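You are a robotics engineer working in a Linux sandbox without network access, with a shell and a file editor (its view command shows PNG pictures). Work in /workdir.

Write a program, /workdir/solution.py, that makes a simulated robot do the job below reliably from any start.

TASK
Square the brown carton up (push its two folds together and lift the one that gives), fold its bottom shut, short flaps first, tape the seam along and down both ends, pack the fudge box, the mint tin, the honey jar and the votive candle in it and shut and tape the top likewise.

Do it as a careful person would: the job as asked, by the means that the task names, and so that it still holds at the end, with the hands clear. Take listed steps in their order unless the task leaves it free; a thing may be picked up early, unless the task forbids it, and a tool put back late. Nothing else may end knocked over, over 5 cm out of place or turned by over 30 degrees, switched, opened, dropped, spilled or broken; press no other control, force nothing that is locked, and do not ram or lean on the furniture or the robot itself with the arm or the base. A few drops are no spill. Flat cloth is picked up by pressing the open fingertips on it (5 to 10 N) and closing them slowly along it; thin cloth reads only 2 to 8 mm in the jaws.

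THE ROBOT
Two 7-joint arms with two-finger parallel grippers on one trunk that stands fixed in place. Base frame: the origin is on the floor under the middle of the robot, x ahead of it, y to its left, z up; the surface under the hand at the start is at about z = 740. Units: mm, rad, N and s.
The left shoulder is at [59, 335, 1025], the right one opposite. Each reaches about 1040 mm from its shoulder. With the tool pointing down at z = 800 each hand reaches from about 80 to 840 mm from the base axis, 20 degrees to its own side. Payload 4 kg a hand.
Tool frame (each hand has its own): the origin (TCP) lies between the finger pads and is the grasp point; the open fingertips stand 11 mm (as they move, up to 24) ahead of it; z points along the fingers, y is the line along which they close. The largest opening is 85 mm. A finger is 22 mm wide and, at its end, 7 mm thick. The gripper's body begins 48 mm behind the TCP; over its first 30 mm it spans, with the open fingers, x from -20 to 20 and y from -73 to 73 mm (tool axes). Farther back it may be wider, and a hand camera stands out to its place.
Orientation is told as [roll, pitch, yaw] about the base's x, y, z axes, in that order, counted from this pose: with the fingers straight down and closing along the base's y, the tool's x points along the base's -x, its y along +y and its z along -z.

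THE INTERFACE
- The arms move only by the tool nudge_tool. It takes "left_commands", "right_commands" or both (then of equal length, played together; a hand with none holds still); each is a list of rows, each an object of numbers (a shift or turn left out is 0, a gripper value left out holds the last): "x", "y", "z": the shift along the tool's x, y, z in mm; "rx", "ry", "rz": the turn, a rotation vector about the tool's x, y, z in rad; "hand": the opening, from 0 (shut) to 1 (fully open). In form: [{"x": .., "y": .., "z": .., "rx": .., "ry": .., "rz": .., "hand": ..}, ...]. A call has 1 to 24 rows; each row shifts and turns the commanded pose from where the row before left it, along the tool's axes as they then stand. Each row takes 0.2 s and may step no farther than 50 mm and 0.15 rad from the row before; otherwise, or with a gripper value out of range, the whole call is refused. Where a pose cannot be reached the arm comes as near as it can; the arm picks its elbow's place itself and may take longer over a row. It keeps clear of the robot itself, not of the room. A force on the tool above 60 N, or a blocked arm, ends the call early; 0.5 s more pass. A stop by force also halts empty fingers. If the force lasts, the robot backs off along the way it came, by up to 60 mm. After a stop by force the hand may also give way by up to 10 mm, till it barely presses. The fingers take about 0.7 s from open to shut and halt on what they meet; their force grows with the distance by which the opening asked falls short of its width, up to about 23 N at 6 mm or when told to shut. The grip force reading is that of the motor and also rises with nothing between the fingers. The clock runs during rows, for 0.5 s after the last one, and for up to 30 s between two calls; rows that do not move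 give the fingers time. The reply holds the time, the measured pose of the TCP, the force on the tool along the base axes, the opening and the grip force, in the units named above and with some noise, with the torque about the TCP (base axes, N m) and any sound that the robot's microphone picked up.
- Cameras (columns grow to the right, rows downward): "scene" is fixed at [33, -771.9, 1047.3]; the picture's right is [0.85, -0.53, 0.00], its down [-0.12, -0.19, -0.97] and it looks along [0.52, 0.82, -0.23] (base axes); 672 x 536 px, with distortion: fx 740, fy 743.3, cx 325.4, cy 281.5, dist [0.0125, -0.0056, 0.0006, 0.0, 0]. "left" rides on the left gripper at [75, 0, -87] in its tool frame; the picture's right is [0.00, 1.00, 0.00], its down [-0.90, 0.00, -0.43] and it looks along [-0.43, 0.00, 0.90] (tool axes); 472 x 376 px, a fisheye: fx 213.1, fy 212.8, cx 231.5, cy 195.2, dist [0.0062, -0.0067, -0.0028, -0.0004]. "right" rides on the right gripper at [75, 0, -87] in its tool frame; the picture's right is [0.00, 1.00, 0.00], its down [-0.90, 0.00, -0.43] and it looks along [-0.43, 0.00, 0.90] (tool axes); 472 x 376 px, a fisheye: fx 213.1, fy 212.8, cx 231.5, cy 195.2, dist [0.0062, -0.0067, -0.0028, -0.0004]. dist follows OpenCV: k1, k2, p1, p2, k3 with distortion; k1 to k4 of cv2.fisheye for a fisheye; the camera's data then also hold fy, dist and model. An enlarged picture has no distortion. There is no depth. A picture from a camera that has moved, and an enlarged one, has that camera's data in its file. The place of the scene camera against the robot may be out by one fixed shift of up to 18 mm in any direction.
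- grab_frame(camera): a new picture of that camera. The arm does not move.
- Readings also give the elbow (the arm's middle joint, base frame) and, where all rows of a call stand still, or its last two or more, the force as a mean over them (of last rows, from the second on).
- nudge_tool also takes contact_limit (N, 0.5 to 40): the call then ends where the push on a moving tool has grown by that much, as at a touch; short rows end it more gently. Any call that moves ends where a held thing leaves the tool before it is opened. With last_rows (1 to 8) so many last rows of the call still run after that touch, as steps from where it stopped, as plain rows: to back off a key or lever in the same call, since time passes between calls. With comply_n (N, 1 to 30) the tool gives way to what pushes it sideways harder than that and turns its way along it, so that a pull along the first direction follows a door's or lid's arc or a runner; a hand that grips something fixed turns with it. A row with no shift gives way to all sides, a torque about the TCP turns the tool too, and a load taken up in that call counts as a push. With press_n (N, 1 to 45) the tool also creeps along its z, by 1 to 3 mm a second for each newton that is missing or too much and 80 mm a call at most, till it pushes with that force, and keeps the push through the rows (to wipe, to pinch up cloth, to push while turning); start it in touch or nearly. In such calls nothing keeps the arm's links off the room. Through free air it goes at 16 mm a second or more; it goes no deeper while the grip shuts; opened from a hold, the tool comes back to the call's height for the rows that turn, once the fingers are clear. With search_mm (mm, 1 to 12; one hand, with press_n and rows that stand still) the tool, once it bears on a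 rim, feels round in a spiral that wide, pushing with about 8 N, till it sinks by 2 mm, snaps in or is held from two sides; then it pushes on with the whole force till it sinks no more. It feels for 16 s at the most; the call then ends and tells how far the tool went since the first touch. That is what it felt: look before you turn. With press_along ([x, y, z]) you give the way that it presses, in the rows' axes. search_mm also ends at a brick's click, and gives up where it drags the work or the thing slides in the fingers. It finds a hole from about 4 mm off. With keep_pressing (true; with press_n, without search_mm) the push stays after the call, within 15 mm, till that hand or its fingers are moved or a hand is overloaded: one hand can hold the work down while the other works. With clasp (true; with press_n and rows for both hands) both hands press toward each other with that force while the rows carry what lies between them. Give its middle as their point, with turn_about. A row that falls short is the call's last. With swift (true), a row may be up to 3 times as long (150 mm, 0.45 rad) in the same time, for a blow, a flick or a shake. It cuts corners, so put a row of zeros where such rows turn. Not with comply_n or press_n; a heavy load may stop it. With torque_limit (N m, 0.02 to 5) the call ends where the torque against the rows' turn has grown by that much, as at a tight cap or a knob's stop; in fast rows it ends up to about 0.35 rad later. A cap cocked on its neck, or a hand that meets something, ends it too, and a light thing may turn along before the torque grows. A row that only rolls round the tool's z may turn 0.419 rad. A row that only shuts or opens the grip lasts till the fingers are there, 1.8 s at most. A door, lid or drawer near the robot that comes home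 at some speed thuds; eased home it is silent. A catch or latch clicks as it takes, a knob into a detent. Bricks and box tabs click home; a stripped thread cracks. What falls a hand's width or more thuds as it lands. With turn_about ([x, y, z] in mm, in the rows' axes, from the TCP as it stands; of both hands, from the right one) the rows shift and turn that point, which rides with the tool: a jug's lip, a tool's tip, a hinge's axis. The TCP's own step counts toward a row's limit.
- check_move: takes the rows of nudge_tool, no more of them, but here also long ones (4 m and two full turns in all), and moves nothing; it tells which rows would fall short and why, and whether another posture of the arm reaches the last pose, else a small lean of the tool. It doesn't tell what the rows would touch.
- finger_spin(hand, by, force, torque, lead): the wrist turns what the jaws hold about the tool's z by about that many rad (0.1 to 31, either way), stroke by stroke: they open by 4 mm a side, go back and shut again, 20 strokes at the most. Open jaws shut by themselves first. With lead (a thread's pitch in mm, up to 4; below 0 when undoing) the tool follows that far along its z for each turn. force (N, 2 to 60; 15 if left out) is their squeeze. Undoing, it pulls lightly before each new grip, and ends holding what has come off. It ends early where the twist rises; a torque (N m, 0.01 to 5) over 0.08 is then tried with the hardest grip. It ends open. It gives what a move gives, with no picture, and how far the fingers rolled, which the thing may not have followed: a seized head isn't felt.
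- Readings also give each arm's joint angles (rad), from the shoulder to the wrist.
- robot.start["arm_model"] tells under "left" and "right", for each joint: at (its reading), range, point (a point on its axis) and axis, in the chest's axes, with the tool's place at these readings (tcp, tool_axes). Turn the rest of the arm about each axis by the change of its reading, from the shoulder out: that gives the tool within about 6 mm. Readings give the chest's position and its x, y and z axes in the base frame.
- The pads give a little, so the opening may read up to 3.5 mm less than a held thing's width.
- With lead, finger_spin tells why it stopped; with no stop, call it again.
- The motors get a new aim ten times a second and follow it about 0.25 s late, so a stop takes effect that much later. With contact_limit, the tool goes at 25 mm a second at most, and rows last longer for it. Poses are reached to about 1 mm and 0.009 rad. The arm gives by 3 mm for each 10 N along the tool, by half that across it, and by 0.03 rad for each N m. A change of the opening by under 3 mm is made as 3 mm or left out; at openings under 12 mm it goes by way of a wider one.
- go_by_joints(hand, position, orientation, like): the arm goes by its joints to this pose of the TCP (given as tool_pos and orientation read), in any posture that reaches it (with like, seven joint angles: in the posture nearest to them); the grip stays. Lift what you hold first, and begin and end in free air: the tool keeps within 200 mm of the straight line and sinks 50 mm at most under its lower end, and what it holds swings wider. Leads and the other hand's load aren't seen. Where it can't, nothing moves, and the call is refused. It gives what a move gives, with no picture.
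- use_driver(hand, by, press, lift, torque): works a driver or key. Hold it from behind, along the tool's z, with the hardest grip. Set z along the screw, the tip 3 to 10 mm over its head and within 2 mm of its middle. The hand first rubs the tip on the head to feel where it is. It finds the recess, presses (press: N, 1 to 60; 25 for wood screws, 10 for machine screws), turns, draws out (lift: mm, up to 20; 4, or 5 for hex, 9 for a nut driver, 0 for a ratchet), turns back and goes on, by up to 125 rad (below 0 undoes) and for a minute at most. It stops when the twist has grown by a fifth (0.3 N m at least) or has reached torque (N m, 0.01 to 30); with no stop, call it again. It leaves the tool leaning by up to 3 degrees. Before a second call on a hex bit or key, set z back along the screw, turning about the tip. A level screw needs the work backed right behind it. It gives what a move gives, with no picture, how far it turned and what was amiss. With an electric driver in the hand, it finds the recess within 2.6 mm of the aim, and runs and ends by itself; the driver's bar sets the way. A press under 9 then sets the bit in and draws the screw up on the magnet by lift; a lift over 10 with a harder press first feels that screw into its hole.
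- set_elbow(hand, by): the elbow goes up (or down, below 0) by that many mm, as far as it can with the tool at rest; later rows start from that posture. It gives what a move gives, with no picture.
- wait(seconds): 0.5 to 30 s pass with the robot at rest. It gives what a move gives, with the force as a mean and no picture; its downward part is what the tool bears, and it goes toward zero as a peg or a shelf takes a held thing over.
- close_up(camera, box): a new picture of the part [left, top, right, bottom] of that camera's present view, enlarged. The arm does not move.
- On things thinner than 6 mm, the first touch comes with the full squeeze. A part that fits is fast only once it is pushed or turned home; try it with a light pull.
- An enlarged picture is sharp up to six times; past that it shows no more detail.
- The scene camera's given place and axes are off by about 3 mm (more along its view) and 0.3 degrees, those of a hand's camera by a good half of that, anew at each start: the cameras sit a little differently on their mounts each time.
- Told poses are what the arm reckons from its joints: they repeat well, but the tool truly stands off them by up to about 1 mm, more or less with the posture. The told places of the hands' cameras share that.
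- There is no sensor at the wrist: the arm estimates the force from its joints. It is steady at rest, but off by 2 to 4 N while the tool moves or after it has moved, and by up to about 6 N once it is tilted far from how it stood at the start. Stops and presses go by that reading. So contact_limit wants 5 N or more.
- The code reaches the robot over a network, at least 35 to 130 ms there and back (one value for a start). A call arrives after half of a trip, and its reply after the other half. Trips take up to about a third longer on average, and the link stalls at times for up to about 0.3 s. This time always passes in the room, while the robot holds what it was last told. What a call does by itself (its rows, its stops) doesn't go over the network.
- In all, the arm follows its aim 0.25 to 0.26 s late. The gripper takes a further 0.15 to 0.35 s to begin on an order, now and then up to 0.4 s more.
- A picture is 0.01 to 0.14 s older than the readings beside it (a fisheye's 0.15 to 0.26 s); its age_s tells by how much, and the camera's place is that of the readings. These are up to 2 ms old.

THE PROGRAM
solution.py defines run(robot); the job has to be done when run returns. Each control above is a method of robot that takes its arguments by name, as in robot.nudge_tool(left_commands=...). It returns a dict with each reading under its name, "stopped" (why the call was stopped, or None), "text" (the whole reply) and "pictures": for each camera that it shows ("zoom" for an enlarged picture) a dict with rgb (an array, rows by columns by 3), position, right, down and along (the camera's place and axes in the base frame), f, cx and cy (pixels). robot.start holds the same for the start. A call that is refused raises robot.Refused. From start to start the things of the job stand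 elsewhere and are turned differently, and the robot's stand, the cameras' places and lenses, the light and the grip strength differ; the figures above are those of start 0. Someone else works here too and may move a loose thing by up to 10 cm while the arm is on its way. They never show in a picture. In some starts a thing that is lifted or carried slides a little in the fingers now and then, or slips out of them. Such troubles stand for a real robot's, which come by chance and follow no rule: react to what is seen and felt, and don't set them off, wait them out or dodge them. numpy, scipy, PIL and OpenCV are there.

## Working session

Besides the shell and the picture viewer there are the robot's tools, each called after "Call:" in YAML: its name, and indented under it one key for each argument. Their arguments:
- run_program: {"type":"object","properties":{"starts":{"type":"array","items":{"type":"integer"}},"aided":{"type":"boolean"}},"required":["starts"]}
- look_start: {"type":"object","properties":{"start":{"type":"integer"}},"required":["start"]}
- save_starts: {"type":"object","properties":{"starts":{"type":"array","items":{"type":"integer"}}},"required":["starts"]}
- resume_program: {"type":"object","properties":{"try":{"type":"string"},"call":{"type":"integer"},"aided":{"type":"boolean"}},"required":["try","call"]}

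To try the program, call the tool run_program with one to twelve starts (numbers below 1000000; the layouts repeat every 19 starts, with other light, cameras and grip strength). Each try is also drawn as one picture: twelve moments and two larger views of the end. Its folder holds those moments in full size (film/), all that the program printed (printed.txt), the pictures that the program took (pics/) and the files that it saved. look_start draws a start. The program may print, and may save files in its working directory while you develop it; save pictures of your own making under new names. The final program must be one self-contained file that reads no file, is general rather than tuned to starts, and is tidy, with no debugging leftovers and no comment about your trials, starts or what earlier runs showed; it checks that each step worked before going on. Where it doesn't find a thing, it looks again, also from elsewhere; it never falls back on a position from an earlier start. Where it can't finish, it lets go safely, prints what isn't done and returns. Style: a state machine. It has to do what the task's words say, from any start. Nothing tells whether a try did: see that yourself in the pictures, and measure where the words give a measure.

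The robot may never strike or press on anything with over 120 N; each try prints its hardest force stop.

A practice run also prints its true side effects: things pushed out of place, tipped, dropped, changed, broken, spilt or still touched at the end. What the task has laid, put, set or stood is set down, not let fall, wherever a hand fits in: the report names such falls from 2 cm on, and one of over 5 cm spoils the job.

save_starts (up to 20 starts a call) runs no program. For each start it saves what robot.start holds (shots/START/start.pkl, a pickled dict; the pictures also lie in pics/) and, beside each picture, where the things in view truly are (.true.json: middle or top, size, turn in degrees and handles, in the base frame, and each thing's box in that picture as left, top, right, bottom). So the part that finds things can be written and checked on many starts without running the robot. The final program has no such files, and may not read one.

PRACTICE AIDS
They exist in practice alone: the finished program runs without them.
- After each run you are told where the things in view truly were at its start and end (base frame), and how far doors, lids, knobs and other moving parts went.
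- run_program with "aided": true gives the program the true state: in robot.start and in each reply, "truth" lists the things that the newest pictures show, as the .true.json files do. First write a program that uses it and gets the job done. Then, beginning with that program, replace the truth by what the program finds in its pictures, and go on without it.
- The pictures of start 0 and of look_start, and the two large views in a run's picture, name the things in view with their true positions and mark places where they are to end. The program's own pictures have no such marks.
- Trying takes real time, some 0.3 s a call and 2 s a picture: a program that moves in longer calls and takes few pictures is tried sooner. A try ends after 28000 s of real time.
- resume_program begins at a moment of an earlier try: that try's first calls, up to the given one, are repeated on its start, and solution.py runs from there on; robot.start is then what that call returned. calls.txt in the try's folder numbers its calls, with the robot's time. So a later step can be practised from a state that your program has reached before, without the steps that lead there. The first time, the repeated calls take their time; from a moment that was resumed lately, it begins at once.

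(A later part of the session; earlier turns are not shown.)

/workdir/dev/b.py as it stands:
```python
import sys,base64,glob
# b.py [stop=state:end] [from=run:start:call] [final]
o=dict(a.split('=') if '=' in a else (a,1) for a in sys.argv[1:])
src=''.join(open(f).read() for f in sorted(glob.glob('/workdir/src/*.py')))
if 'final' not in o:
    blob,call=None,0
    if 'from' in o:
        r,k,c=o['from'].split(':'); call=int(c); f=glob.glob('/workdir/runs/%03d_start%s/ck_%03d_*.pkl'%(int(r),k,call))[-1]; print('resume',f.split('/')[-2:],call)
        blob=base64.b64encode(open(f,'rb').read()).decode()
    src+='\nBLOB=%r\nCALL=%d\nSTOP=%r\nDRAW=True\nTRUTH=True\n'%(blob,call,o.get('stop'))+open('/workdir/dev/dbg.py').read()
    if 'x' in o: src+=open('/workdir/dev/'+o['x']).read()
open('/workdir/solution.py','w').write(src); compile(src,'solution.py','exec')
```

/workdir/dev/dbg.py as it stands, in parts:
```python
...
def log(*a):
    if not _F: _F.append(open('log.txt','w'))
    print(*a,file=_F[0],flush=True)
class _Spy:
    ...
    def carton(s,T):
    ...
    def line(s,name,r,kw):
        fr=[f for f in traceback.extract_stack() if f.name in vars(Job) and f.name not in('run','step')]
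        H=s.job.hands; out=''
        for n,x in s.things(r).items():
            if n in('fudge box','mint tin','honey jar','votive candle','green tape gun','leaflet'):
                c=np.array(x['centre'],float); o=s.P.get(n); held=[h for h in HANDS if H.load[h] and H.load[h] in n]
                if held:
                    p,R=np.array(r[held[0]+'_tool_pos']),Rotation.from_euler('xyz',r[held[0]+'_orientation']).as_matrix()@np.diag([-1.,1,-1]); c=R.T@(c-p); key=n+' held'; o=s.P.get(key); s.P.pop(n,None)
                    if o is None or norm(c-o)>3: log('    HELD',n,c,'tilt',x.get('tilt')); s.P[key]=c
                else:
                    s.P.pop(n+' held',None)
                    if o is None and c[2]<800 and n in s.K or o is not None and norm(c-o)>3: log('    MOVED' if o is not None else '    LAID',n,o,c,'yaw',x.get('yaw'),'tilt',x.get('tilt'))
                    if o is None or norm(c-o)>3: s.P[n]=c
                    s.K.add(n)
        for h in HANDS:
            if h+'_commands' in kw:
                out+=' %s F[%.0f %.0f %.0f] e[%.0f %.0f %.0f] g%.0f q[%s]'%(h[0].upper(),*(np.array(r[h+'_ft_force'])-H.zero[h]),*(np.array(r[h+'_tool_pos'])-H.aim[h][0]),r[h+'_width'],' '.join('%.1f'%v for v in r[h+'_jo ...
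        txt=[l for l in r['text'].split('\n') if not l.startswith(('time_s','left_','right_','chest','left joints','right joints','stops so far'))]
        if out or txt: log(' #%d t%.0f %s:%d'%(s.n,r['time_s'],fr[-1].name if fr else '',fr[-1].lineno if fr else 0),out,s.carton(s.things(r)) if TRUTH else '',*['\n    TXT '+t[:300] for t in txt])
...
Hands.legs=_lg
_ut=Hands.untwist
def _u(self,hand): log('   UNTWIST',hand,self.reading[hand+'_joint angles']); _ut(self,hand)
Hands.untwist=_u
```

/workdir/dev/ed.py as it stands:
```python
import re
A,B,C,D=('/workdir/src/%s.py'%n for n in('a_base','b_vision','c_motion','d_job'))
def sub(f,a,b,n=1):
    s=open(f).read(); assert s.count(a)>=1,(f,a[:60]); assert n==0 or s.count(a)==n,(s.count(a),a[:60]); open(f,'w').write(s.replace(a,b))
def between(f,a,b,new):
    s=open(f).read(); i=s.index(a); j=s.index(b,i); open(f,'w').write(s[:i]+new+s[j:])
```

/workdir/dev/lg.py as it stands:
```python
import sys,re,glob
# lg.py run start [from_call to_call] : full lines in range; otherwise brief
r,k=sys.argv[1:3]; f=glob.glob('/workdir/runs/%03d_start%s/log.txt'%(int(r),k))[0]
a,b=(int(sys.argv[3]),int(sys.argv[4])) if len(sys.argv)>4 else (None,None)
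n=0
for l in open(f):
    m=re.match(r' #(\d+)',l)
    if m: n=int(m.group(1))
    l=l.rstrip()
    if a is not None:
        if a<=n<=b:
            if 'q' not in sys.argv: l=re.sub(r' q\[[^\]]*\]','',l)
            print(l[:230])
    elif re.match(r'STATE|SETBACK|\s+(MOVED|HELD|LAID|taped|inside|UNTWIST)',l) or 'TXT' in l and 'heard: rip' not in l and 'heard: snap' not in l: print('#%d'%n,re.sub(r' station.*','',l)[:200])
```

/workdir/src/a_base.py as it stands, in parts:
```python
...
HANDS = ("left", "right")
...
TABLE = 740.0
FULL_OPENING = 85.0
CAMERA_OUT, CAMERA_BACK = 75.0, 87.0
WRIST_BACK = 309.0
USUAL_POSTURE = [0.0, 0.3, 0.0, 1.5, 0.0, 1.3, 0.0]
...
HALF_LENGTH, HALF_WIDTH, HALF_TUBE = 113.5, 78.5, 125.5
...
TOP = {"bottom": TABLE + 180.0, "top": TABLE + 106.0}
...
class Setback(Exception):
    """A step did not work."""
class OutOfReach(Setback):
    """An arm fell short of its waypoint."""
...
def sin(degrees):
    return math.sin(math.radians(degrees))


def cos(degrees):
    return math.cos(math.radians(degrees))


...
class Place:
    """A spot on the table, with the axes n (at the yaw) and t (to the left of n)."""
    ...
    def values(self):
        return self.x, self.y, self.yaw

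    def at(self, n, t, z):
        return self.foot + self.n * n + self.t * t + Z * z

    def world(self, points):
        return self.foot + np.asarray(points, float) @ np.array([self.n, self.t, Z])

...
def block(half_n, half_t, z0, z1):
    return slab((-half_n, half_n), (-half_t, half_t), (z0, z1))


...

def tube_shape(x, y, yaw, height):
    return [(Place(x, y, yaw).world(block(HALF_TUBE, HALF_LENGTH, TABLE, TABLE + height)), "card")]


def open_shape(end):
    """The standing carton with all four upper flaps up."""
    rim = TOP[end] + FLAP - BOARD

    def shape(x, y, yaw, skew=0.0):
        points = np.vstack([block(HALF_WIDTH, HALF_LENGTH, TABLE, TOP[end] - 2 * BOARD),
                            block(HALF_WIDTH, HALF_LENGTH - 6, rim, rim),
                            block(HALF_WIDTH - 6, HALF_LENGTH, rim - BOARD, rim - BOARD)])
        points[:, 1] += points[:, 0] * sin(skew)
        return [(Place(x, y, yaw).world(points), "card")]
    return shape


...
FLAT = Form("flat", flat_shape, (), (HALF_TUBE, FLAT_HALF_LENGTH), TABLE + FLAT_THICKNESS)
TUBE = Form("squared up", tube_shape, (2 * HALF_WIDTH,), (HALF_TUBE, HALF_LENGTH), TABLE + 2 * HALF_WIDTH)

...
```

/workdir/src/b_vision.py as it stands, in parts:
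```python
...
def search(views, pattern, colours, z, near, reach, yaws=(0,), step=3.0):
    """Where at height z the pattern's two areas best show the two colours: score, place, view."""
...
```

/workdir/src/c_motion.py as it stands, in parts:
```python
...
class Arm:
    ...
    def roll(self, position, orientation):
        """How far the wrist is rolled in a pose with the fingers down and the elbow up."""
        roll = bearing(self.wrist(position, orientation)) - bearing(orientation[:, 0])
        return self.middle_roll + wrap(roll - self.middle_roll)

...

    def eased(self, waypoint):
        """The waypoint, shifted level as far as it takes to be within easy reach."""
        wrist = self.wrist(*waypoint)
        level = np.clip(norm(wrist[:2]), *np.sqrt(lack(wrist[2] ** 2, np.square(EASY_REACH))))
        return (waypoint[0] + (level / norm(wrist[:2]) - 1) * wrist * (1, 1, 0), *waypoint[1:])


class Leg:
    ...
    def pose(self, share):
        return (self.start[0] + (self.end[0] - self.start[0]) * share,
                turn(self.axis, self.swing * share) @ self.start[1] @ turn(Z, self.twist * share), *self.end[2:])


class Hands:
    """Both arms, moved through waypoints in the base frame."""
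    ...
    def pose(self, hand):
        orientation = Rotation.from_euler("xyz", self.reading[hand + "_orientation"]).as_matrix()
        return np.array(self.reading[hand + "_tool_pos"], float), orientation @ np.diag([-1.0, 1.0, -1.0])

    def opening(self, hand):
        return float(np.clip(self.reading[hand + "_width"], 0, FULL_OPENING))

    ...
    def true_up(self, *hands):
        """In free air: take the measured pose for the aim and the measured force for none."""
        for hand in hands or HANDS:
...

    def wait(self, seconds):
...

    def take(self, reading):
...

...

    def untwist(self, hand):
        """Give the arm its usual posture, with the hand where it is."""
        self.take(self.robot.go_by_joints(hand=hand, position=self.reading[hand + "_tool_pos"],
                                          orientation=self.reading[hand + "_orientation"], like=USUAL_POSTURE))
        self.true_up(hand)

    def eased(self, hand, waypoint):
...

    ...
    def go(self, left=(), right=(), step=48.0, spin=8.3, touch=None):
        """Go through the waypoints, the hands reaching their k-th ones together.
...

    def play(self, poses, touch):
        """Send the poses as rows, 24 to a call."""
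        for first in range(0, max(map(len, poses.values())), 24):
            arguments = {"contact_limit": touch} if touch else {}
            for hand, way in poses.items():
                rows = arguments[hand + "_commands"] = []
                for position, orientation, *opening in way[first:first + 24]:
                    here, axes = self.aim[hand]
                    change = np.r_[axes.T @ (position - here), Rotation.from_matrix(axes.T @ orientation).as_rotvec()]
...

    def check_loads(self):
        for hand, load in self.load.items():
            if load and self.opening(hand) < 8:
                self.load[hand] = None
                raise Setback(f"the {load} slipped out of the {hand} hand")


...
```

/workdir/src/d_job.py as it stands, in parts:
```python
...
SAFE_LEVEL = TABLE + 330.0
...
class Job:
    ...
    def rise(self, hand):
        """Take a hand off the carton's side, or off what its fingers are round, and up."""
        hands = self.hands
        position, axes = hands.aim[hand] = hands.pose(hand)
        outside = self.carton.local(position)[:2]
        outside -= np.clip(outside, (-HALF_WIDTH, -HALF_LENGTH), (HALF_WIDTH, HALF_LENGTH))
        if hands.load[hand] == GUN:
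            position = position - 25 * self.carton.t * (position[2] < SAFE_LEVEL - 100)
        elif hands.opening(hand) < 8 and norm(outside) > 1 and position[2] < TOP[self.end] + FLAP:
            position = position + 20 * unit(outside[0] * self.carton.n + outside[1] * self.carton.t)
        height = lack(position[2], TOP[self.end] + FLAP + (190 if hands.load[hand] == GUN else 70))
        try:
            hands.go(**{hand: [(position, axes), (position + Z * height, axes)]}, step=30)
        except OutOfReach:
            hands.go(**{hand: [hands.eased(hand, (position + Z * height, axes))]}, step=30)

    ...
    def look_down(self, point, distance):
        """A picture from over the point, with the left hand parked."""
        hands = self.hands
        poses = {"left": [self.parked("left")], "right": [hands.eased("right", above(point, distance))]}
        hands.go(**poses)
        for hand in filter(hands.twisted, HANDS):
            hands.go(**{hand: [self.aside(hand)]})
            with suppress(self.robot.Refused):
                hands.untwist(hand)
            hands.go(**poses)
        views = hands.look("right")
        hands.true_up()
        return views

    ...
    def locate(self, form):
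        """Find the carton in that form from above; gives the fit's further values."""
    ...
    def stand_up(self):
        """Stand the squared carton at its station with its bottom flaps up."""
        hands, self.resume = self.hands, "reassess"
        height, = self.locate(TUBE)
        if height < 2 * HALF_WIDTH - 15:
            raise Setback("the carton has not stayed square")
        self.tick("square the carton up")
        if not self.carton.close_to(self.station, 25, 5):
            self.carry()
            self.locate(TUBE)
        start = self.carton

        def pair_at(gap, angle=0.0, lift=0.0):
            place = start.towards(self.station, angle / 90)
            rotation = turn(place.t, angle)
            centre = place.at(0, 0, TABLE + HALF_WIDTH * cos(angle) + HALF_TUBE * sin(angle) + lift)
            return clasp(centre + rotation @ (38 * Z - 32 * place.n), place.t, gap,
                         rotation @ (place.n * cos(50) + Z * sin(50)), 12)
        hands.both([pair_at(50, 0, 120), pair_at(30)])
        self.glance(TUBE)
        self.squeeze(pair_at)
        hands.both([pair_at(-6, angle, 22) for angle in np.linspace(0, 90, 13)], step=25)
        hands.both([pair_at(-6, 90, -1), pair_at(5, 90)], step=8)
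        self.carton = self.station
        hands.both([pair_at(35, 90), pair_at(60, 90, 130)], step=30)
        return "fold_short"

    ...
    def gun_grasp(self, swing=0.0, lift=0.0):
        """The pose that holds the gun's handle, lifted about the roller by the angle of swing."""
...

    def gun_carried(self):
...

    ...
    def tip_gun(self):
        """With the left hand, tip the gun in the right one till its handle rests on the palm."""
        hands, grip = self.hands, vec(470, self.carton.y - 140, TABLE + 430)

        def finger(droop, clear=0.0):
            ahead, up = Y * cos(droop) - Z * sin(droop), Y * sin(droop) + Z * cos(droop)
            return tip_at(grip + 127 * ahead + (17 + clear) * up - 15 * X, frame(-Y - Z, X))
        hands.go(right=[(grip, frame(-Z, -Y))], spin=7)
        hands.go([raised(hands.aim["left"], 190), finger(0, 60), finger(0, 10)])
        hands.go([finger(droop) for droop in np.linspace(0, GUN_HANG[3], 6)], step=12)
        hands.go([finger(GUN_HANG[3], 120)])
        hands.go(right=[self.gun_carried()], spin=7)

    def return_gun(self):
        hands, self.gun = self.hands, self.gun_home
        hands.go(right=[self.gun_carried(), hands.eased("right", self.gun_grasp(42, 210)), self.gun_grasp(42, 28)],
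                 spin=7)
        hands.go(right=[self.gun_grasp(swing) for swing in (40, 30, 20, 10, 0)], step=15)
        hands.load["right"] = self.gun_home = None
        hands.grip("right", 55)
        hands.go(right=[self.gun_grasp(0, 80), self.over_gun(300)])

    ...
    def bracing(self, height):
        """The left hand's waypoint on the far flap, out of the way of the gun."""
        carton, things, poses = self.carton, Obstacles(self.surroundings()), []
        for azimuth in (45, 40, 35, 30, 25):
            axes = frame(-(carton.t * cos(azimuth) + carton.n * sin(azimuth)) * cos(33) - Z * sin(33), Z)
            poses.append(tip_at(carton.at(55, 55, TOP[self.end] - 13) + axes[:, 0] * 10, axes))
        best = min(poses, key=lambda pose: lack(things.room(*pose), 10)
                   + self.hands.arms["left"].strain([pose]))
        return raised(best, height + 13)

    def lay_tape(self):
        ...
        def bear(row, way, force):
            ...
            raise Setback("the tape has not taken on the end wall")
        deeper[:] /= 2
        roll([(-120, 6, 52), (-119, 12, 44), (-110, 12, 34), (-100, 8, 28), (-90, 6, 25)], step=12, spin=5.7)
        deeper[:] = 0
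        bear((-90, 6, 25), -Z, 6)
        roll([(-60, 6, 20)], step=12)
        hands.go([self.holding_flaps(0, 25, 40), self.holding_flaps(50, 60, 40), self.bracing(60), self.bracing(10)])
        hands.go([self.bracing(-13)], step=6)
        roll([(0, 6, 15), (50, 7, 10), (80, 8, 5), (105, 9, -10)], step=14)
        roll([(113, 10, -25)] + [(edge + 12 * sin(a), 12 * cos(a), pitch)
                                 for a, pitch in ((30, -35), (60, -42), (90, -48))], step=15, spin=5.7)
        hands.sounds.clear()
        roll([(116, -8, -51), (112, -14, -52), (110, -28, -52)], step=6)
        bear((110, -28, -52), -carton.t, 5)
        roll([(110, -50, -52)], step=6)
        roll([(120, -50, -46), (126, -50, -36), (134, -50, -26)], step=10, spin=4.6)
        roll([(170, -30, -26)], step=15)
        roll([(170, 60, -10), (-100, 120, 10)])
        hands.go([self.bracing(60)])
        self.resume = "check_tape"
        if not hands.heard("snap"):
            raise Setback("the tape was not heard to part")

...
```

```bash
cd /workdir; cat dev/ev.py; cat dev/t9.py; cat dev/t7.py; cat dev/fk.py
```

```text
from va import *
import re,os
from collections import defaultdict
from multiprocessing import Pool
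def cases(runs):
    C=[]
    for d in sorted(sum((glob.glob('/workdir/runs/%03d_*'%r) for r in runs),[])):
        pics=[];prev=False;state=end=None;k=0;seen=set()
        for l in open(d+'/log.txt'):
            m=re.match(r' #(\d+) pic (\w+)',l)
            if m: pics=(pics if prev else [])+[(int(m.group(1)),m.group(2))]
            prev=bool(m)
            if l.startswith('STATE'): state,end=l.split()[1:3]
            m=re.match(r'\s+fit (\w+) \[([^\]]*)\] s([\d.]+)',l)
            if m and state!='survey' and pics and pics[-1][0] not in seen:
                seen.add(pics[-1][0])
                fs=[d+'/v_%03d_%s.pkl'%(pics[-1][0],h) for _,h in pics]
                if all(map(os.path.exists,fs)): C.append((fs,m.group(1),end,np.array(m.group(2).split(),float)))
    return C
def truth(V,name,vals):
    T=V[-1].T or {}
    if name=='good_shape':
        g=min((g for g in GOODS if g.name in T),key=lambda g:norm(np.array(T[g.name]['centre'][:2])-vals[:2]),default=None)
        return (g,vec(*T[g.name]['centre'][:2],T[g.name]['yaw'])) if g and norm(np.array(T[g.name]['centre'][:2])-vals[:2])<25 else (None,None)
    if name=='gun_shape': return (None,vec(*T['green tape gun']['centre'][:2],T['green tape gun']['yaw'])) if 'green tape gun' in T else (None,None)
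    if name!='held_gun_shape' and 'left wall' in T and 'right wall' in T and 'brown carton' in T:
        m=(np.array(T['left wall']['centre'])+T['right wall']['centre'])/2; return None,vec(m[0],m[1],T['brown carton']['yaw']+90)
    return None,None
def one(c):
    fs,name,end,vals=c; V=[loadf(f) for f in fs]; g,t=truth(V,name,vals)
    if t is None: return None
    sh={'flat_shape':flat_shape,'tube_shape':tube_shape,'open_shape':open_shape(end),'roof_shape':roof_shape(end),'gun_shape':gun_shape}.get(name) or good_shape(g)
    ex={'tube_shape':(157,),'open_shape':(0,),'roof_shape':tuple(vals[3:])}.get(name,())
    rg=np.random.default_rng(len(fs[0])+int(vals[0])); s=t+rg.normal(size=3)*(3,3,1); s[2]=wrap(s[2],180) if name!='gun_shape' else s[2]
    r=fit(V,sh,(*s,*ex),(30,30,15,*[20]*len(ex)))
    key=name[:-6]+('2' if len(V)>1 else '')
    if g: key=g.name[:5]+' %d'%(round((V[0].pose[0][2]-770)/50))
    if name=='gun_shape': key+=' %d'%(round((V[0].pose[0][2]-776)/60))
    return key,norm(r.values[:2]-t[:2]),0 if g and not g.length else abs(wrap(r.values[2]-t[2],180)),r.support,fs[-1][14:],r.values
if __name__=='__main__':
    C=cases([int(a) for a in sys.argv[1].split(',')])
    if len(sys.argv)>2: C=[c for c in C if re.match(sys.argv[2],c[1])]
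    R=[r for r in Pool(os.cpu_count()).map(one,C) if r]; D=defaultdict(list)
    for r in R: D[r[0]].append(r)
    for k in sorted(D):
        a=np.array([r[1:4] for r in D[k]]); w=max(D[k],key=lambda r:r[1]); u=min(D[k],key=lambda r:r[3])
        print('%-8s n%3d err %.1f/%.1f yaw %.1f/%.1f sup %.2f/%.2f/%.2f'%(k,len(a),np.median(a[:,0]),a[:,0].max(),np.median(a[:,1]),a[:,1].max(),np.median(a[:,2]),np.percentile(a[:,2],10),a[:,2].min()),w[4][:-4],u[4][:-4])
import pickle,glob,sys
exec(''.join(open(f).read() for f in sorted(glob.glob('/workdir/src/*.py'))))
np.set_printoptions(precision=0,suppress=True,linewidth=200)
class R: Refused=KeyError
r=R(); r.start=pickle.load(open('/workdir/shots/0/start.pkl','rb')); j=Job(r); j.gun_hang=vec(*GUN_HANG); A=j.hands.arms['right']; L=j.hands.arms['left']
j.end='top'; c=j.carton=Place(450,-196,0)
rows=[(0, 6, 15), (50, 7, 10), (80, 8, 5), (105, 9, -10),(113, 10, -25),(119,10,-35),(125,0,-48),(110,-28,-50),(110,-50,-50)]
def gun(row):
    p,R=j.roller_at(*row); G=gun_axes(45.4)
    return [(p+(pts@G.T+j.gun_hang[:3])@R.T,0) for pts in (drum(GUN_ROLL,54,-29,26),drum(GUN_ROLLER,12,-29,27),slab((-30,150),(-60,0),(-29,-24)))]
def elbow_out(S,W,side):
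    d=norm(W-S); u=unit(W-S); a=(421**2-314**2+d*d)/2/d; rad=math.sqrt(max(0,421**2-a*a)); o=unit(np.cross(Z,u))*side
    return S+u*a+o*rad
for el in(33,45,55):
  for az in(45,35,25,15):
   for n0,t0 in((55,55),(62,55),(62,85)):
    axes=frame(-(c.t*cos(az)+c.n*sin(az))*cos(el)-Z*sin(el),Z); p=tip_at(c.at(n0,t0,TOP['top']-2)+axes[:,0]*10,axes)
    room=min(Obstacles(gun(r)).room(*p) for r in rows)
    W=L.wrist(*p)+L.shoulder; E=elbow_out(L.shoulder,W,1); RW=A.wrist(*j.roller_at(110,-50,-50))+A.shoulder
    s=np.linspace(0,1,50)[:,None]; d=np.linalg.norm(L.shoulder+(E-L.shoulder)*s-RW,axis=1).min()
    print(el,az,n0,t0,'gunroom %.0f'%room,'W',W,'reach %.0f'%norm(W-L.shoulder),'E',E,'dLL %.0f'%d)
print(RW)
from fk import *
import glob,re
np.set_printoptions(precision=0,suppress=True)
print(fk('right',S['arm_model']['right']['at'])[0])
for d in sorted(glob.glob('/workdir/runs/05[23]_*')):
    src=open(d+'/solution.py').read().split('\n'); ln=[i+1 for i,l in enumerate(src) if 'roll([(110, -50' in l or 'roll([(116, -8' in l]
    ql=None;last=None;c=''
    for l in open(d+'/log.txt'):
        if l.startswith('STATE'):
            if last: print(last); last=None
            c=l.split()[2][0]+re.search(r'carton (\[[^]]*\])',l).group(1)
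        m=re.search(r' L F.*?q\[([^]]*)\]',l)
        if m: ql=np.array(m.group(1).split(),float)
        m=re.search(r'lay_tape:(\d+) .*R F.*?q\[([^]]*)\]',l)
        if m and int(m.group(1)) in ln:
            P=fk('right',np.array(m.group(2).split(),float))[0]; L=fk('left',ql)[0]
            last='%s %s Relb%s wr%s Lelb%s dLL %.0f'%(d[14:],c,P[3],P[5],L[3],segd(P[3],P[5],L[1],L[3]))
    if last: print(last)
import pickle,numpy as np
from scipy.spatial.transform import Rotation as Ro
S=pickle.load(open('/workdir/shots/0/start.pkl','rb'))
def fk(hand,q):
    m=S['arm_model'][hand]; P=np.array(m['point'],float); A=np.array(m['axis'],float); tcp=np.array(m['tcp'],float); T=np.array(m['tool_axes'],float)
    for i in range(7):
        R=Ro.from_rotvec(A[i]*(q[i]-m['at'][i])).as_matrix(); c=P[i].copy()
        P[i+1:]=(P[i+1:]-c)@R.T+c; A[i+1:]=A[i+1:]@R.T; tcp=R@(tcp-c)+c; T=T@R.T
    o=np.array(S['chest position']); return P+o,tcp+o,T
def segd(a,b,c,d):
    s=np.linspace(0,1,30)[:,None]; return np.linalg.norm((a+(b-a)*s)[:,None]-(c+(d-c)*s)[None],axis=2).min()
```

```bash
cd /workdir; grep -h "out of reach" runs/05*/log.txt | sort | uniq -c | sort -rn | head -20; python3 dev/lg.py 53 26 | tail -12; python3 dev/lg.py 53 33 | tail -12;  python3 dev/lg.py 53 21 | tail -32; ls runs/053_start26/ck* runs/053_start33/ck* | grep tape
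```

```text
      1 SETBACK OutOfReach('right hand out of reach, approached as far as the arm can: row 9 (row 9: joint 4 at its end (1 is at the shoulder); short by 29.0 mm and 0.0 rad)')
      1 SETBACK OutOfReach('right hand out of reach, approached as far as the arm can: row 9 (row 9: joint 4 at its end (1 is at the shoulder); short by 21.0 mm and 0.0 rad)')
      1 SETBACK OutOfReach('right hand out of reach, approached as far as the arm can: row 9 (row 9: joint 4 at its end (1 is at the shoulder); short by 17.0 mm and 0.0 rad)')
      1 SETBACK OutOfReach('right hand out of reach, approached as far as the arm can: row 9 (row 9: joint 4 at its end (1 is at the shoulder); short by 12.0 mm and 0.0 rad)')
      1 SETBACK OutOfReach('right hand out of reach, approached as far as the arm can: row 7 (row 7: the arm would meet the other arm; short by 5.0 mm and 0.0 rad)')
      1     TXT right hand out of reach, approached as far as the arm can: row 9 (row 9: joint 4 at its end (1 is at the shoulder); short by 29.0 mm and 0.0 rad)
      1     TXT right hand out of reach, approached as far as the arm can: row 9 (row 9: joint 4 at its end (1 is at the shoulder); short by 21.0 mm and 0.0 rad)
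      1     TXT right hand out of reach, approached as far as the arm can: row 9 (row 9: joint 4 at its end (1 is at the shoulder); short by 17.0 mm and 0.0 rad)
      1     TXT right hand out of reach, approached as far as the arm can: row 9 (row 9: joint 4 at its end (1 is at the shoulder); short by 12.0 mm and 0.0 rad)
      1     TXT right hand out of reach, approached as far as the arm can: row 7 (row 7: the arm would meet the other arm; short by 5.0 mm and 0.0 rad) 
      1     TXT right hand out of reach, approached as far as the arm can: row 20 (row 20: joint 1 at its end (1 is at the shoulder); short by 3.0 mm and 0.07 rad)
#252 STATE pack top call 252 carton [ 453.  -195.4   -1.2]
#252 STATE fold_short top call 252 carton [ 453.  -195.4   -1.2]
#263 STATE fold_long top call 263 carton [ 454.3 -197.8   -1.4]
#271     MOVED mint tin [ 450. -261.  760.] [ 455. -260.  760.] yaw 50.0 tilt 0
#277 STATE tape top call 277 carton [ 453.9 -196.5    0.2]
#287     HELD green tape gun [-67.2  17.5   9.8] tilt 2
#289     HELD green tape gun [-68.2  17.9  19.3] tilt 10
#292     HELD green tape gun [-55.3  17.7  60.3] tilt 48
#311     MOVED fudge box [ 413. -185.  761.] [ 416. -186.  761.] yaw 92.0 tilt 3
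#312     TXT right hand out of reach, approached as far as the arm can: row 7 (row 7: the arm would meet the other arm; short by 5.0 mm and 0.0 rad)
#312 SETBACK OutOfReach('right hand out of reach, approached as far as the arm can: row 7 (row 7: the arm would meet the other arm; short by 5.0 mm and 0.0 rad)')
#316     TXT right hand out of reach, approached as far as the arm can: row 20 (row 20: joint 1 at its end (1 is at the shoulder); short by 3.0 mm and 0.07 rad)
#261     MOVED mint tin [ 398. -275.  760.] [ 401. -273.  760.] yaw 164.0 tilt 0
#261     MOVED honey jar [ 438. -184.  767.] [ 439. -181.  767.] yaw 151.0 tilt 7
#261     MOVED votive candle [ 431. -232.  766.] [ 434. -230.  765.] yaw 16.0 tilt 7
#267 STATE tape top call 267 carton [ 398.3 -207.8    1.1]
#278     HELD green tape gun [-68.7  17.4   7.3] tilt 1
#283     HELD green tape gun [-57.7  17.3  60.2] tilt 48
#301     TXT the right forearm leant on something, up to 8 N
#301     TXT stopped in row 8 (right hand): the arm was blocked (arm near the robot's body); the commanded pose is now the measured one
#301 SETBACK Setback("stopped in row 8 (right hand): the arm was blocked (arm near the robot's body); the commanded pose is now the measured one")
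#302     TXT the right forearm leant on something, up to 9 N
#303     TXT the right forearm leant on something, up to 14 N
#303     TXT stopped in row 2 (right hand): the arm was blocked (forearm on the robot's body); the commanded pose is now the measured one
#0 STATE survey bottom call 0 carton [ 450. -150.    0.]
#4 STATE square_up bottom call 4 carton [ 561.  -322.3   12. ]
#19 STATE stand_up bottom call 19 carton [ 555.8 -316.6   11. ]
#26 SETBACK Setback('the carton is not where the hands expect it')
#29 STATE reassess bottom call 29 carton [ 552.9 -304.    11.1]
#35 STATE stand_up bottom call 35 carton [ 554.3 -303.3   11.2]
#42 SETBACK Setback('the carton is not where the hands expect it')
#45 STATE reassess bottom call 45 carton [ 552.6 -303.8   11.1]
#51 STATE stand_up bottom call 51 carton [ 554.2 -303.3   11.1]
#58 SETBACK Setback('the carton is not where the hands expect it')
#61 STATE reassess bottom call 61 carton [ 552.8 -303.8   11.1]
#67 STATE stand_up bottom call 67 carton [ 554.2 -303.4   11.2]
#74 SETBACK Setback('the carton is not where the hands expect it')
runs/053_start26/ck_066_tape.pkl
runs/053_start26/ck_110_check_tape.pkl
runs/053_start26/ck_277_tape.pkl
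runs/053_start33/ck_066_tape.pkl
runs/053_start33/ck_113_check_tape.pkl
runs/053_start33/ck_267_tape.pkl
```

```bash
cd /workdir/dev; python3 t7.py; python3 lg.py 53 33 284 302 q | cut -c1-260
```

```text
[[  60. -330.  896.]
 [  58. -335. 1025.]
 [ 162. -383. 1201.]
 [ 265. -421. 1381.]
 [ 419. -282. 1358.]
 [ 499. -214. 1344.]
 [ 499. -214. 1177.]]
052_start11 b[ 442.9 -224.2    4.5] Relb[ 137.  -71. 1347.] wr[ 169.  182. 1163.] Lelb[ 457.  258. 1143.] dLL 161
052_start12 b[ 441.5 -253.     5. ] Relb[-18.  79. 966.] wr[ 199.  167. 1175.] Lelb[ 467.  258. 1102.] dLL 181
052_start12 t[ 447.7 -255.7   -1. ] Relb[-19.  79. 965.] wr[ 237.  167. 1125.] Lelb[ 473.  258. 1061.] dLL 156
052_start13 b[ 404.3 -256.4    5.2] Relb[  26.  -92. 1370.] wr[ 166.  139. 1209.] Lelb[ 472.  300. 1103.] dLL 245
052_start14 b[ 389.8 -205.6    3.5] Relb[ 137.  -72. 1348.] wr[ 113.  204. 1199.] Lelb[ 464.  340. 1143.] dLL 202
052_start17 b[ 441.4 -212.3    4.8] Relb[ 187.  -93. 1348.] wr[ 188.  188. 1207.] Lelb[ 472.  299. 1102.] dLL 204
052_start17 t[ 450.2 -209.6    1.3] Relb[  52.    2. 1284.] wr[ 212.  206. 1106.] Lelb[ 480.  300. 1019.] dLL 143
052_start18 b[ 445.9 -207.5    4.7] Relb[  51.  -56. 1344.] wr[ 212.  179. 1212.] Lelb[ 463.  298. 1143.] dLL 195
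052_start2 b[ 441.2 -272.     3.1] Relb[ 24.  77. 926.] wr[ 203.  140. 1177.] Lelb[ 457.  258. 1142.] dLL 190
052_start3 b[ 442.4 -199.4    4.5] Relb[  51.  -25. 1316.] wr[ 209.  213. 1185.] Lelb[ 478.  300. 1061.] dLL 183
052_start3 t[ 450.8 -196.1   -0.9] Relb[  54.   27. 1249.] wr[ 253.  236. 1124.] Lelb[ 480.  300. 1019.] dLL 132
052_start4 b[ 386.3 -163.1    4. ] Relb[ -61.   73. 1008.] wr[ 128.  233. 1202.] Lelb[ 461.  380. 1143.] dLL 188
052_start7 b[ 441.6 -196.6    3.8] Relb[  51.  -25. 1316.] wr[ 212.  195. 1160.] Lelb[ 472.  299. 1102.] dLL 163
052_start9 b[ 431.9 -170.8    4.2] Relb[  51.  -26. 1316.] wr[ 178.  239. 1203.] Lelb[ 464.  339. 1143.] dLL 169
052_start9 t[ 432.9 -167.7   -0.3] Relb[-19.  79. 965.] wr[ 205.  252. 1102.] Lelb[ 481.  342. 1019.] dLL 116
053_start19 b[ 443.6 -196.8    4.1] Relb[  51.  -25. 1316.] wr[ 209.  213. 1185.] Lelb[ 472.  299. 1102.] dLL 168
053_start19 t[ 450.7 -197.4    0.8] Relb[  53.   26. 1249.] wr[ 230.  246. 1110.] Lelb[ 478.  299. 1061.] dLL 102
053_start20 b[ 446.8 -197.3    4.7] Relb[  51.  -25. 1316.] wr[ 209.  213. 1185.] Lelb[ 472.  300. 1103.] dLL 168
053_start20 t[ 463.  -195.2    0.5] Relb[-19.  79. 965.] wr[ 205.  252. 1102.] Lelb[ 480.  299. 1019.] dLL 106
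053_start24 b[ 452.8 -242.     5.2] Relb[-16.  72. 925.] wr[ 175.  181. 1150.] Lelb[ 457.  258. 1143.] dLL 153
053_start24 t[ 469.3 -242.2   -0.5] Relb[  54.   27. 1249.] wr[ 259.  215. 1102.] Lelb[ 472.  297. 1102.] dLL 109
053_start26 b[ 444.7 -197.5    4.3] Relb[ 174.  -52. 1319.] wr[ 179.  225. 1171.] Lelb[ 463.  298. 1143.] dLL 144
053_start26 t[ 453.9 -196.5    0.2] Relb[  85.    0. 1285.] wr[ 210.  248. 1137.] Lelb[ 472.  255. 1060.] dLL 114
053_start27 b[ 448.5 -193.3    5.3] Relb[  51.  -25. 1316.] wr[ 209.  213. 1185.] Lelb[ 479.  343. 1061.] dLL 193
053_start27 t[ 459.7 -193.1    1.5] Relb[  53.   26. 1249.] wr[ 230.  246. 1110.] Lelb[ 480.  300. 1019.] dLL 115
053_start29 b[ 444.8 -190.9    4.2] Relb[  52.    2. 1284.] wr[ 205.  245. 1155.] Lelb[ 472.  300. 1103.] dLL 127
053_start29 t[ 444.9 -188.2    1.7] Relb[  53.   26. 1249.] wr[ 230.  246. 1110.] Lelb[ 478.  299. 1061.] dLL 102
053_start32 b[ 414.6 -269.     4. ] Relb[  23.  -58. 1344.] wr[ 165.  155. 1162.] Lelb[ 467.  258. 1102.] dLL 192
053_start32 t[ 423.  -267.    -1.7] Relb[  52.    2. 1284.] wr[ 214.  184. 1084.] Lelb[ 457.  215. 1101.] dLL 104
053_start33 b[ 389.  -208.4    3.6] Relb[-16.  72. 926.] wr[ 143.  210. 1159.] Lelb[ 473.  341. 1102.] dLL 170
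053_start33 t[ 398.3 -207.8    1.1] Relb[  52.    2. 1284.] wr[ 182.  236. 1120.] Lelb[ 479.  340. 1061.] dLL 132
053_start34 b[ 443.4 -196.2    4. ] Relb[  51.  -25. 1316.] wr[ 209.  213. 1185.] Lelb[ 463.  299. 1143.] dLL 154
053_start34 t[ 445.5 -196.4    1.5] Relb[  53.   26. 1249.] wr[ 210.  234. 1073.] Lelb[ 478.  299. 1061.] dLL 94
 #284 t555 tip_gun:1254  L F[-0 4 4] e[0 1 2] g0 q[0.4 0.6 -0.7 1.2 -0.2 0.8 -0.7] C(398 -206 792) y1 t90 bt=51 ft=50 lt=91 rt=90 rw=87
 #285 t556 tip_gun:1255  L F[-0 -0 -3] e[0 -1 -2] g0 q[0.2 0.5 -0.7 1.2 -0.3 1.1 -0.7] C(398 -206 792) y1 t90 bt=51 ft=50 lt=91 rt=90 rw=87
 #286 t560 tip_gun:1256  R F[0 1 -4] e[-1 1 -1] g22 q[-0.7 0.4 -0.5 1.1 0.2 1.7 0.3] C(398 -206 792) y1 t90 bt=51 ft=50 lt=91 rt=90 rw=87
 #287 t563 measure_gun:1281  L F[1 -2 -2] e[-0 0 -1] g85 q[0.5 0.4 -0.7 1.6 -0.3 0.5 -0.8] R F[1 2 -3] e[0 0 -0] g22 q[-1.2 -0.2 -0.2 2.2 -0.9 0.9 1.5] C(398 -206 792) y1 t90 bt=51 ft=50 lt=91 rt=90 rw=87
 #289 pic left C(398 -206 792) y1 t90 bt=51 ft=50 lt=91 rt=90 rw=87
   fit held_gun_shape [-57.3  18.1  62.8  45.6] s0.71 d [0.5 0.8 0.5 0.1]
 #290 t569 lay_tape:1323  L F[-1 1 2] e[-1 0 1] g75 q[0.5 0.8 -0.8 1.3 0.4 0.9 0.3] R F[2 -1 -3] e[-0 0 -0] g22 q[-1.3 0.8 -0.1 1.9 -1.0 1.3 1.6] C(398 -206 792) y1 t90 bt=51 ft=50 lt=91 rt=90 rw=87
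 #291 t574 lay_tape:1326  L F[-1 2 15] e[1 0 11] g27 q[0.5 0.9 -0.7 1.4 0.5 0.7 0.3]  y1 t90 bt=90 ft=90 lt=91 rt=90
 #292 t575 lay_tape:1330  R F[-1 -2 2] e[-0 -0 -0] g22 q[-1.3 0.8 -0.1 1.9 -1.0 1.3 1.6]  y1 t90 bt=90 ft=90 lt=91 rt=90
 #293 t576 lay_tape:1331  R F[-0 -8 4] e[-0 -5 1] g22 q[-1.3 0.8 -0.1 2.0 -1.0 1.3 1.6]  y1 t90 bt=90 ft=90 lt=91 rt=90
    TXT heard: rip
 #294 t578 lay_tape:1333  R F[-0 -8 1] e[0 -4 0] g22 q[-1.3 0.7 -0.1 2.0 -1.0 1.3 1.6]  y1 t90 bt=90 ft=90 lt=91 rt=90
    TXT heard: rip
 #295 t582 lay_tape:1337  R F[-3 -1 9] e[-0 -0 1] g22 q[-1.2 -0.0 -0.2 2.3 -1.1 1.1 1.5]  y1 t90 bt=90 ft=90 lt=91 rt=90
    TXT heard: rip
 #296 t584 lay_tape:1340  R F[-1 -3 8] e[-0 0 1] g22 q[-1.1 -0.2 -0.2 2.4 -1.1 1.0 1.4]  y1 t90 bt=90 ft=90 lt=91 rt=90
    TXT heard: rip
 #297 t586 lay_tape:1341  L F[1 2 -1] e[0 0 0] g0 q[0.0 1.4 -1.3 1.1 0.3 1.2 1.5]  y1 t90 bt=90 ft=90 lt=91 rt=90
 #298 t588 lay_tape:1342  L F[-0 5 16] e[-0 0 11] g0 q[0.0 1.5 -1.3 1.1 0.3 1.2 1.5]  y1 t90 bt=90 ft=90 lt=91 rt=90
 #299 t595 lay_tape:1343  R F[-2 -1 6] e[-1 -0 1] g22 q[-0.9 -0.8 -1.2 2.0 -0.4 0.8 -0.2]  y1 t90 bt=90 ft=90 lt=91 rt=90
    TXT heard: rip, rip, rip, rip
 #300 t602 lay_tape:1344  R F[-2 1 6] e[1 0 0] g22 q[-1.6 -0.8 -2.7 1.3 0.7 1.5 -1.1]  y1 t90 bt=90 ft=90 lt=91 rt=90
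 #301 t604 lay_tape:1347  R F[-1 3 5] e[-1 7 9] g22 q[-1.6 -0.9 -2.7 1.3 0.7 1.4 -1.1]  y1 t90 bt=90 ft=90 lt=91 rt=90
    TXT the right forearm leant on something, up to 8 N
    TXT heard: rip
    TXT stopped in row 8 (right hand): the arm was blocked (arm near the robot's body); the commanded pose is now the measured one
SETBACK Setback("stopped in row 8 (right hand): the arm was blocked (arm near the robot's body); the commanded pose is now the measured one")
 #302 t605 let_go:847   y1 t90 bt=90 ft=90 lt=91 rt=90
    TXT the right forearm leant on something, up to 9 N
```

```bash
cd /workdir; cp -r src src_053; cd dev; cat > e1.py <<'EOF'
from ed import *
between(A,'def tube_shape','def open_shape','''def tube_shape(x, y, yaw, height, skew):
    """The squared carton on its side; the place is that of its upper face."""
    points = block(HALF_TUBE, HALF_LENGTH, TABLE, TABLE + height)
    points[:, 1] += (TABLE + height - points[:, 2]) * sin(skew)
    return [(Place(x, y, yaw).world(points), "card")]


''')
sub(A,'tube_shape, (2 * HALF_WIDTH,),','tube_shape, (2 * HALF_WIDTH, 0.0),')
sub(D,'height, = self.locate(TUBE)','height, _ = self.locate(TUBE)')
sub('/workdir/dev/ev.py',"'tube_shape':(157,)","'tube_shape':(157,0)")
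between(C,'    def untwist','    def eased','''    def go_by_joints(self, hand, position, orientation):
        """Bring the hand to a pose in free air, with the arm in its usual posture."""
        angles = Rotation.from_matrix(orientation @ TOOL_AT_REST).as_euler("xyz")
        self.take(self.robot.go_by_joints(hand=hand, position=position.tolist(), orientation=angles.tolist(),
                                          like=USUAL_POSTURE))
        self.true_up(hand)

    def lift_elbow(self, hand):
        with suppress(self.robot.Refused):
            self.take(self.robot.set_elbow(hand=hand, by=150))

''')
sub(C,'orientation @ np.diag([-1.0, 1.0, -1.0])','orientation @ TOOL_AT_REST')
sub(A,'FULL_OPENING = 85.0\n','FULL_OPENING = 85.0\nTOOL_AT_REST = np.diag([-1.0, 1.0, -1.0])\n')
sub(D,'hands.untwist(hand)','hands.go_by_joints(hand, *hands.pose(hand))')
between(C,'    def play','    def check_loads','''    def rows(self, hand, poses):
        """The rows that lead from the hand's aim through the poses."""
        rows = []
        for position, orientation, *opening in poses:
            here, axes = self.aim[hand]
            change = [*axes.T @ (position - here), *Rotation.from_matrix(axes.T @ orientation).as_rotvec()]
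            rows.append(dict(zip(("x", "y", "z", "rx", "ry", "rz"), map(float, change))))
            if opening:
                rows[-1]["hand"] = min(1.0, opening[0] / FULL_OPENING)
            self.aim[hand] = position, orientation
        return rows

    def play(self, poses, touch):
        """Send the poses, 24 to a call; a row that falls a little short does not end the move."""
        for first in range(0, max(map(len, poses.values()), default=0), 24):
            commands = {hand + "_commands": self.rows(hand, way[first:first + 24]) for hand, way in poses.items()}
            self.take(self.robot.nudge_tool(**commands, **({"contact_limit": touch} if touch else {})))
            stop = self.reading["stopped"] or ""
            short = re.search(r".*out of reach.*short by (\\S+) mm and (\\S+) rad.*", self.reading["text"])
            if not (stop or short):
                continue
            aims = self.aim
            self.aim = {hand: self.pose(hand) if stop or hand in poses else aims[hand] for hand in HANDS}
            if touch and "as much as was asked" in stop:
                return False
            if stop and "left the tool" not in stop:
                raise Setback(stop)
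            if not stop and (float(short[1]) > 8 or float(short[2]) > 0.05):
                raise OutOfReach(short[0])
            self.wait(0.5)
            self.check_loads()
            played = first + int(re.search(r"row (\\d+)", stop or short[0])[1]) - bool(stop)
            return self.go(**{hand: poses[hand][played:] if hand in poses else [aims[hand]] for hand in HANDS},
                           touch=touch)
        self.check_loads()
        return True

''')
sub(D,'position = position - 25 * self.carton.t * (position[2] < SAFE_LEVEL - 100)','position = position + 25 * self.carton.t * np.sign(outside[1]) * (position[2] < SAFE_LEVEL - 100)')
sub(D,'(45, 40, 35, 30, 25)','(35, 30, 25)')
sub(D,'carton.at(55, 55, TOP','carton.at(58, 75, TOP')
between(D,'        roll([(0, 6, 15)','        roll([(120, -50','''        roll([(0, 6, 15), (50, 7, 10), (80, 8, 5), (105, 9, -10)], step=14)
        hands.lift_elbow("right")
        roll([(113, 10, -25)] + [(edge + 12 * sin(a), 12 * cos(a), pitch)
                                 for a, pitch in ((30, -35), (60, -42), (90, -48))], step=15, spin=5.7)
        hands.lift_elbow("right")
        hands.sounds.clear()
        roll([(116, -8, -50), (112, -14, -50), (110, -28, -50)], step=6)
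        bear((110, -28, -50), -carton.t, 5)
        with suppress(OutOfReach):
            roll([(110, -50, -50)], step=6)
''')
sub(D,'''        hands.go(right=[self.gun_carried(), hands.eased("right", self.gun_grasp(42, 210)), self.gun_grasp(42, 28)],
                 spin=7)
''','''        try:
            hands.go(right=[self.gun_carried()], spin=7)
        except OutOfReach:
            hands.go_by_joints("right", *self.gun_carried())
        hands.go(right=[hands.eased("right", self.gun_grasp(42, 210)), self.gun_grasp(42, 28)], spin=7)
''')
f='/workdir/dev/dbg.py'
between(f,'_ut=Hands.untwist','Hands.untwist=_u','''_ut=Hands.go_by_joints
def _u(self,hand,*a): log('   UNTWIST',hand,self.reading[hand+'_joint angles']); _ut(self,hand,*a)
''')
sub(f,'Hands.untwist=_u','Hands.go_by_joints=_u')
sub(f,"if h+'_commands' in kw:","if h+'_commands' in kw or kw.get('hand')==h:")
sub(f,"g%.0f q[%s]'%(","g%.0f q[%s] E[%.0f %.0f %.0f]'%(")
sub(f,"for v in r[h+'_joint angles']))","for v in r[h+'_joint angles']),*r[h+'_elbow'])")
sub('/workdir/dev/lg.py',"re.sub(r' q\\[[^\\]]*\\]','',l)","re.sub(r' [qE]\\[[^\\]]*\\]','',l)")
EOF
python3 e1.py; cd ..; python3 dev/b.py from=53:33:267
```

```text
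resume ['053_start33', 'ck_267_tape.pkl'] 267
```

Call:
resume_program:
  try: "053_start33"
  call: 267
  aided: true

```text
start 33: the program ran to its end; ended at 647 s after 59 calls; force stops 0; side effects: none; picture: runs/054_start33/film.png
truly, at the start (base frame, mm): brown carton middle [324.0, -93.0, 742.0], turned -72.0 degrees; fudge box middle [590.0, 67.0, 755.0], turned 159.0 degrees; brown carton inside top [281.0, -107.0, 818.0], turned -72.0 degrees; mint tin middle [319.0, 152.0, 752.0], turned 27.0 degrees; honey jar middle [421.0, 113.0, 761.0], turned -176.0 degrees; votive candle middle [372.0, 280.0, 759.0], turned -97.0 degrees; leaflet middle [670.0, -221.0, 873.0], turned -87.0 degrees; brown carton back top flap middle [454.0, -209.0, 751.0], turned to 0.0 degrees (shut 90.0, open 0.0); brown carton right top flap middle [461.0, -243.0, 744.0], turned to -0.0 degrees (shut 90.0, open 0.0); brown carton back wall middle [370.0, -236.0, 751.0], turned to 178.0 degrees (shut 90.0, open 0.0); brown carton front top flap middle [408.0, -66.0, 742.0], turned to 0.0 degrees (shut 90.0, open 0.0); brown carton right wall middle [381.0, -270.0, 744.0], turned to 2.0 degrees (shut 90.0, open 0.0); brown carton left top flap middle [394.0, -34.0, 748.0], turned to 0.0 degrees (shut 90.0, open 0.0); brown carton left wall middle [313.0, -60.0, 748.0], turned to 2.0 degrees (shut 90.0, open 0.0); brown carton back bottom flap middle [285.0, -263.0, 751.0], turned to 0.0 degrees (shut 90.0, open 0.0); brown carton right bottom flap middle [300.0, -296.0, 744.0], turned to -0.0 degrees (shut 90.0, open 0.0)
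truly, at the end (base frame, mm): brown carton middle [475.0, -203.0, 792.0], turned -89.0 degrees; fudge box middle [361.0, -197.0, 761.0], turned 92.0 degrees; green tape gun middle [422.0, -560.0, 769.0], turned -4.0 degrees; brown carton left top flap middle [399.0, -134.0, 838.0], turned to 91.4 degrees (shut 90.0, open 0.0); brown carton right top flap middle [398.0, -281.0, 839.0], turned to 90.7 degrees (shut 90.0, open 0.0); brown carton left wall middle [396.0, -96.0, 792.0], turned to 87.5 degrees (shut 90.0, open 0.0); brown carton right wall middle [400.0, -319.0, 792.0], turned to 87.5 degrees (shut 90.0, open 0.0); brown carton back top flap middle [360.0, -211.0, 843.0], turned to 90.2 degrees (shut 90.0, open 0.0); brown carton front top flap middle [437.0, -204.0, 843.0], turned to 90.3 degrees (shut 90.0, open 0.0)
truly, parts that move: brown carton back top flap turns from 90 (shut) to 0 (open) degrees: 0 at the start, 0 to 90.4 on the way, 90.2 at the end; brown carton right top flap turns from 90 (shut) to 0 (open) degrees: -0 at the start, -0 to 150.7 on the way, 90.7 at the end; brown carton back wall turns from 90 (shut) to 0 (open) degrees: 178 at the start, 45 to 178 on the way, 92.5 at the end; brown carton front top flap turns from 90 (shut) to 0 (open) degrees: 0 at the start, -1.4 to 90.4 on the way, 90.3 at the end; brown carton right wall turns from 90 (shut) to 0 (open) degrees: 2 at the start, 2 to 135 on the way, 87.5 at the end; brown carton left top flap turns from 90 (shut) to 0 (open) degrees: 0 at the start, 0 to 152 on the way, 91.4 at the end; brown carton left wall turns from 90 (shut) to 0 (open) degrees: 2 at the start, 2 to 135 on the way, 87.5 at the end; brown carton back bottom flap turns from 90 (shut) to 0 (open) degrees: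 0 at the start, 0 to 90.4 on the way, 90 at the end
The carton is packed and taped.
```

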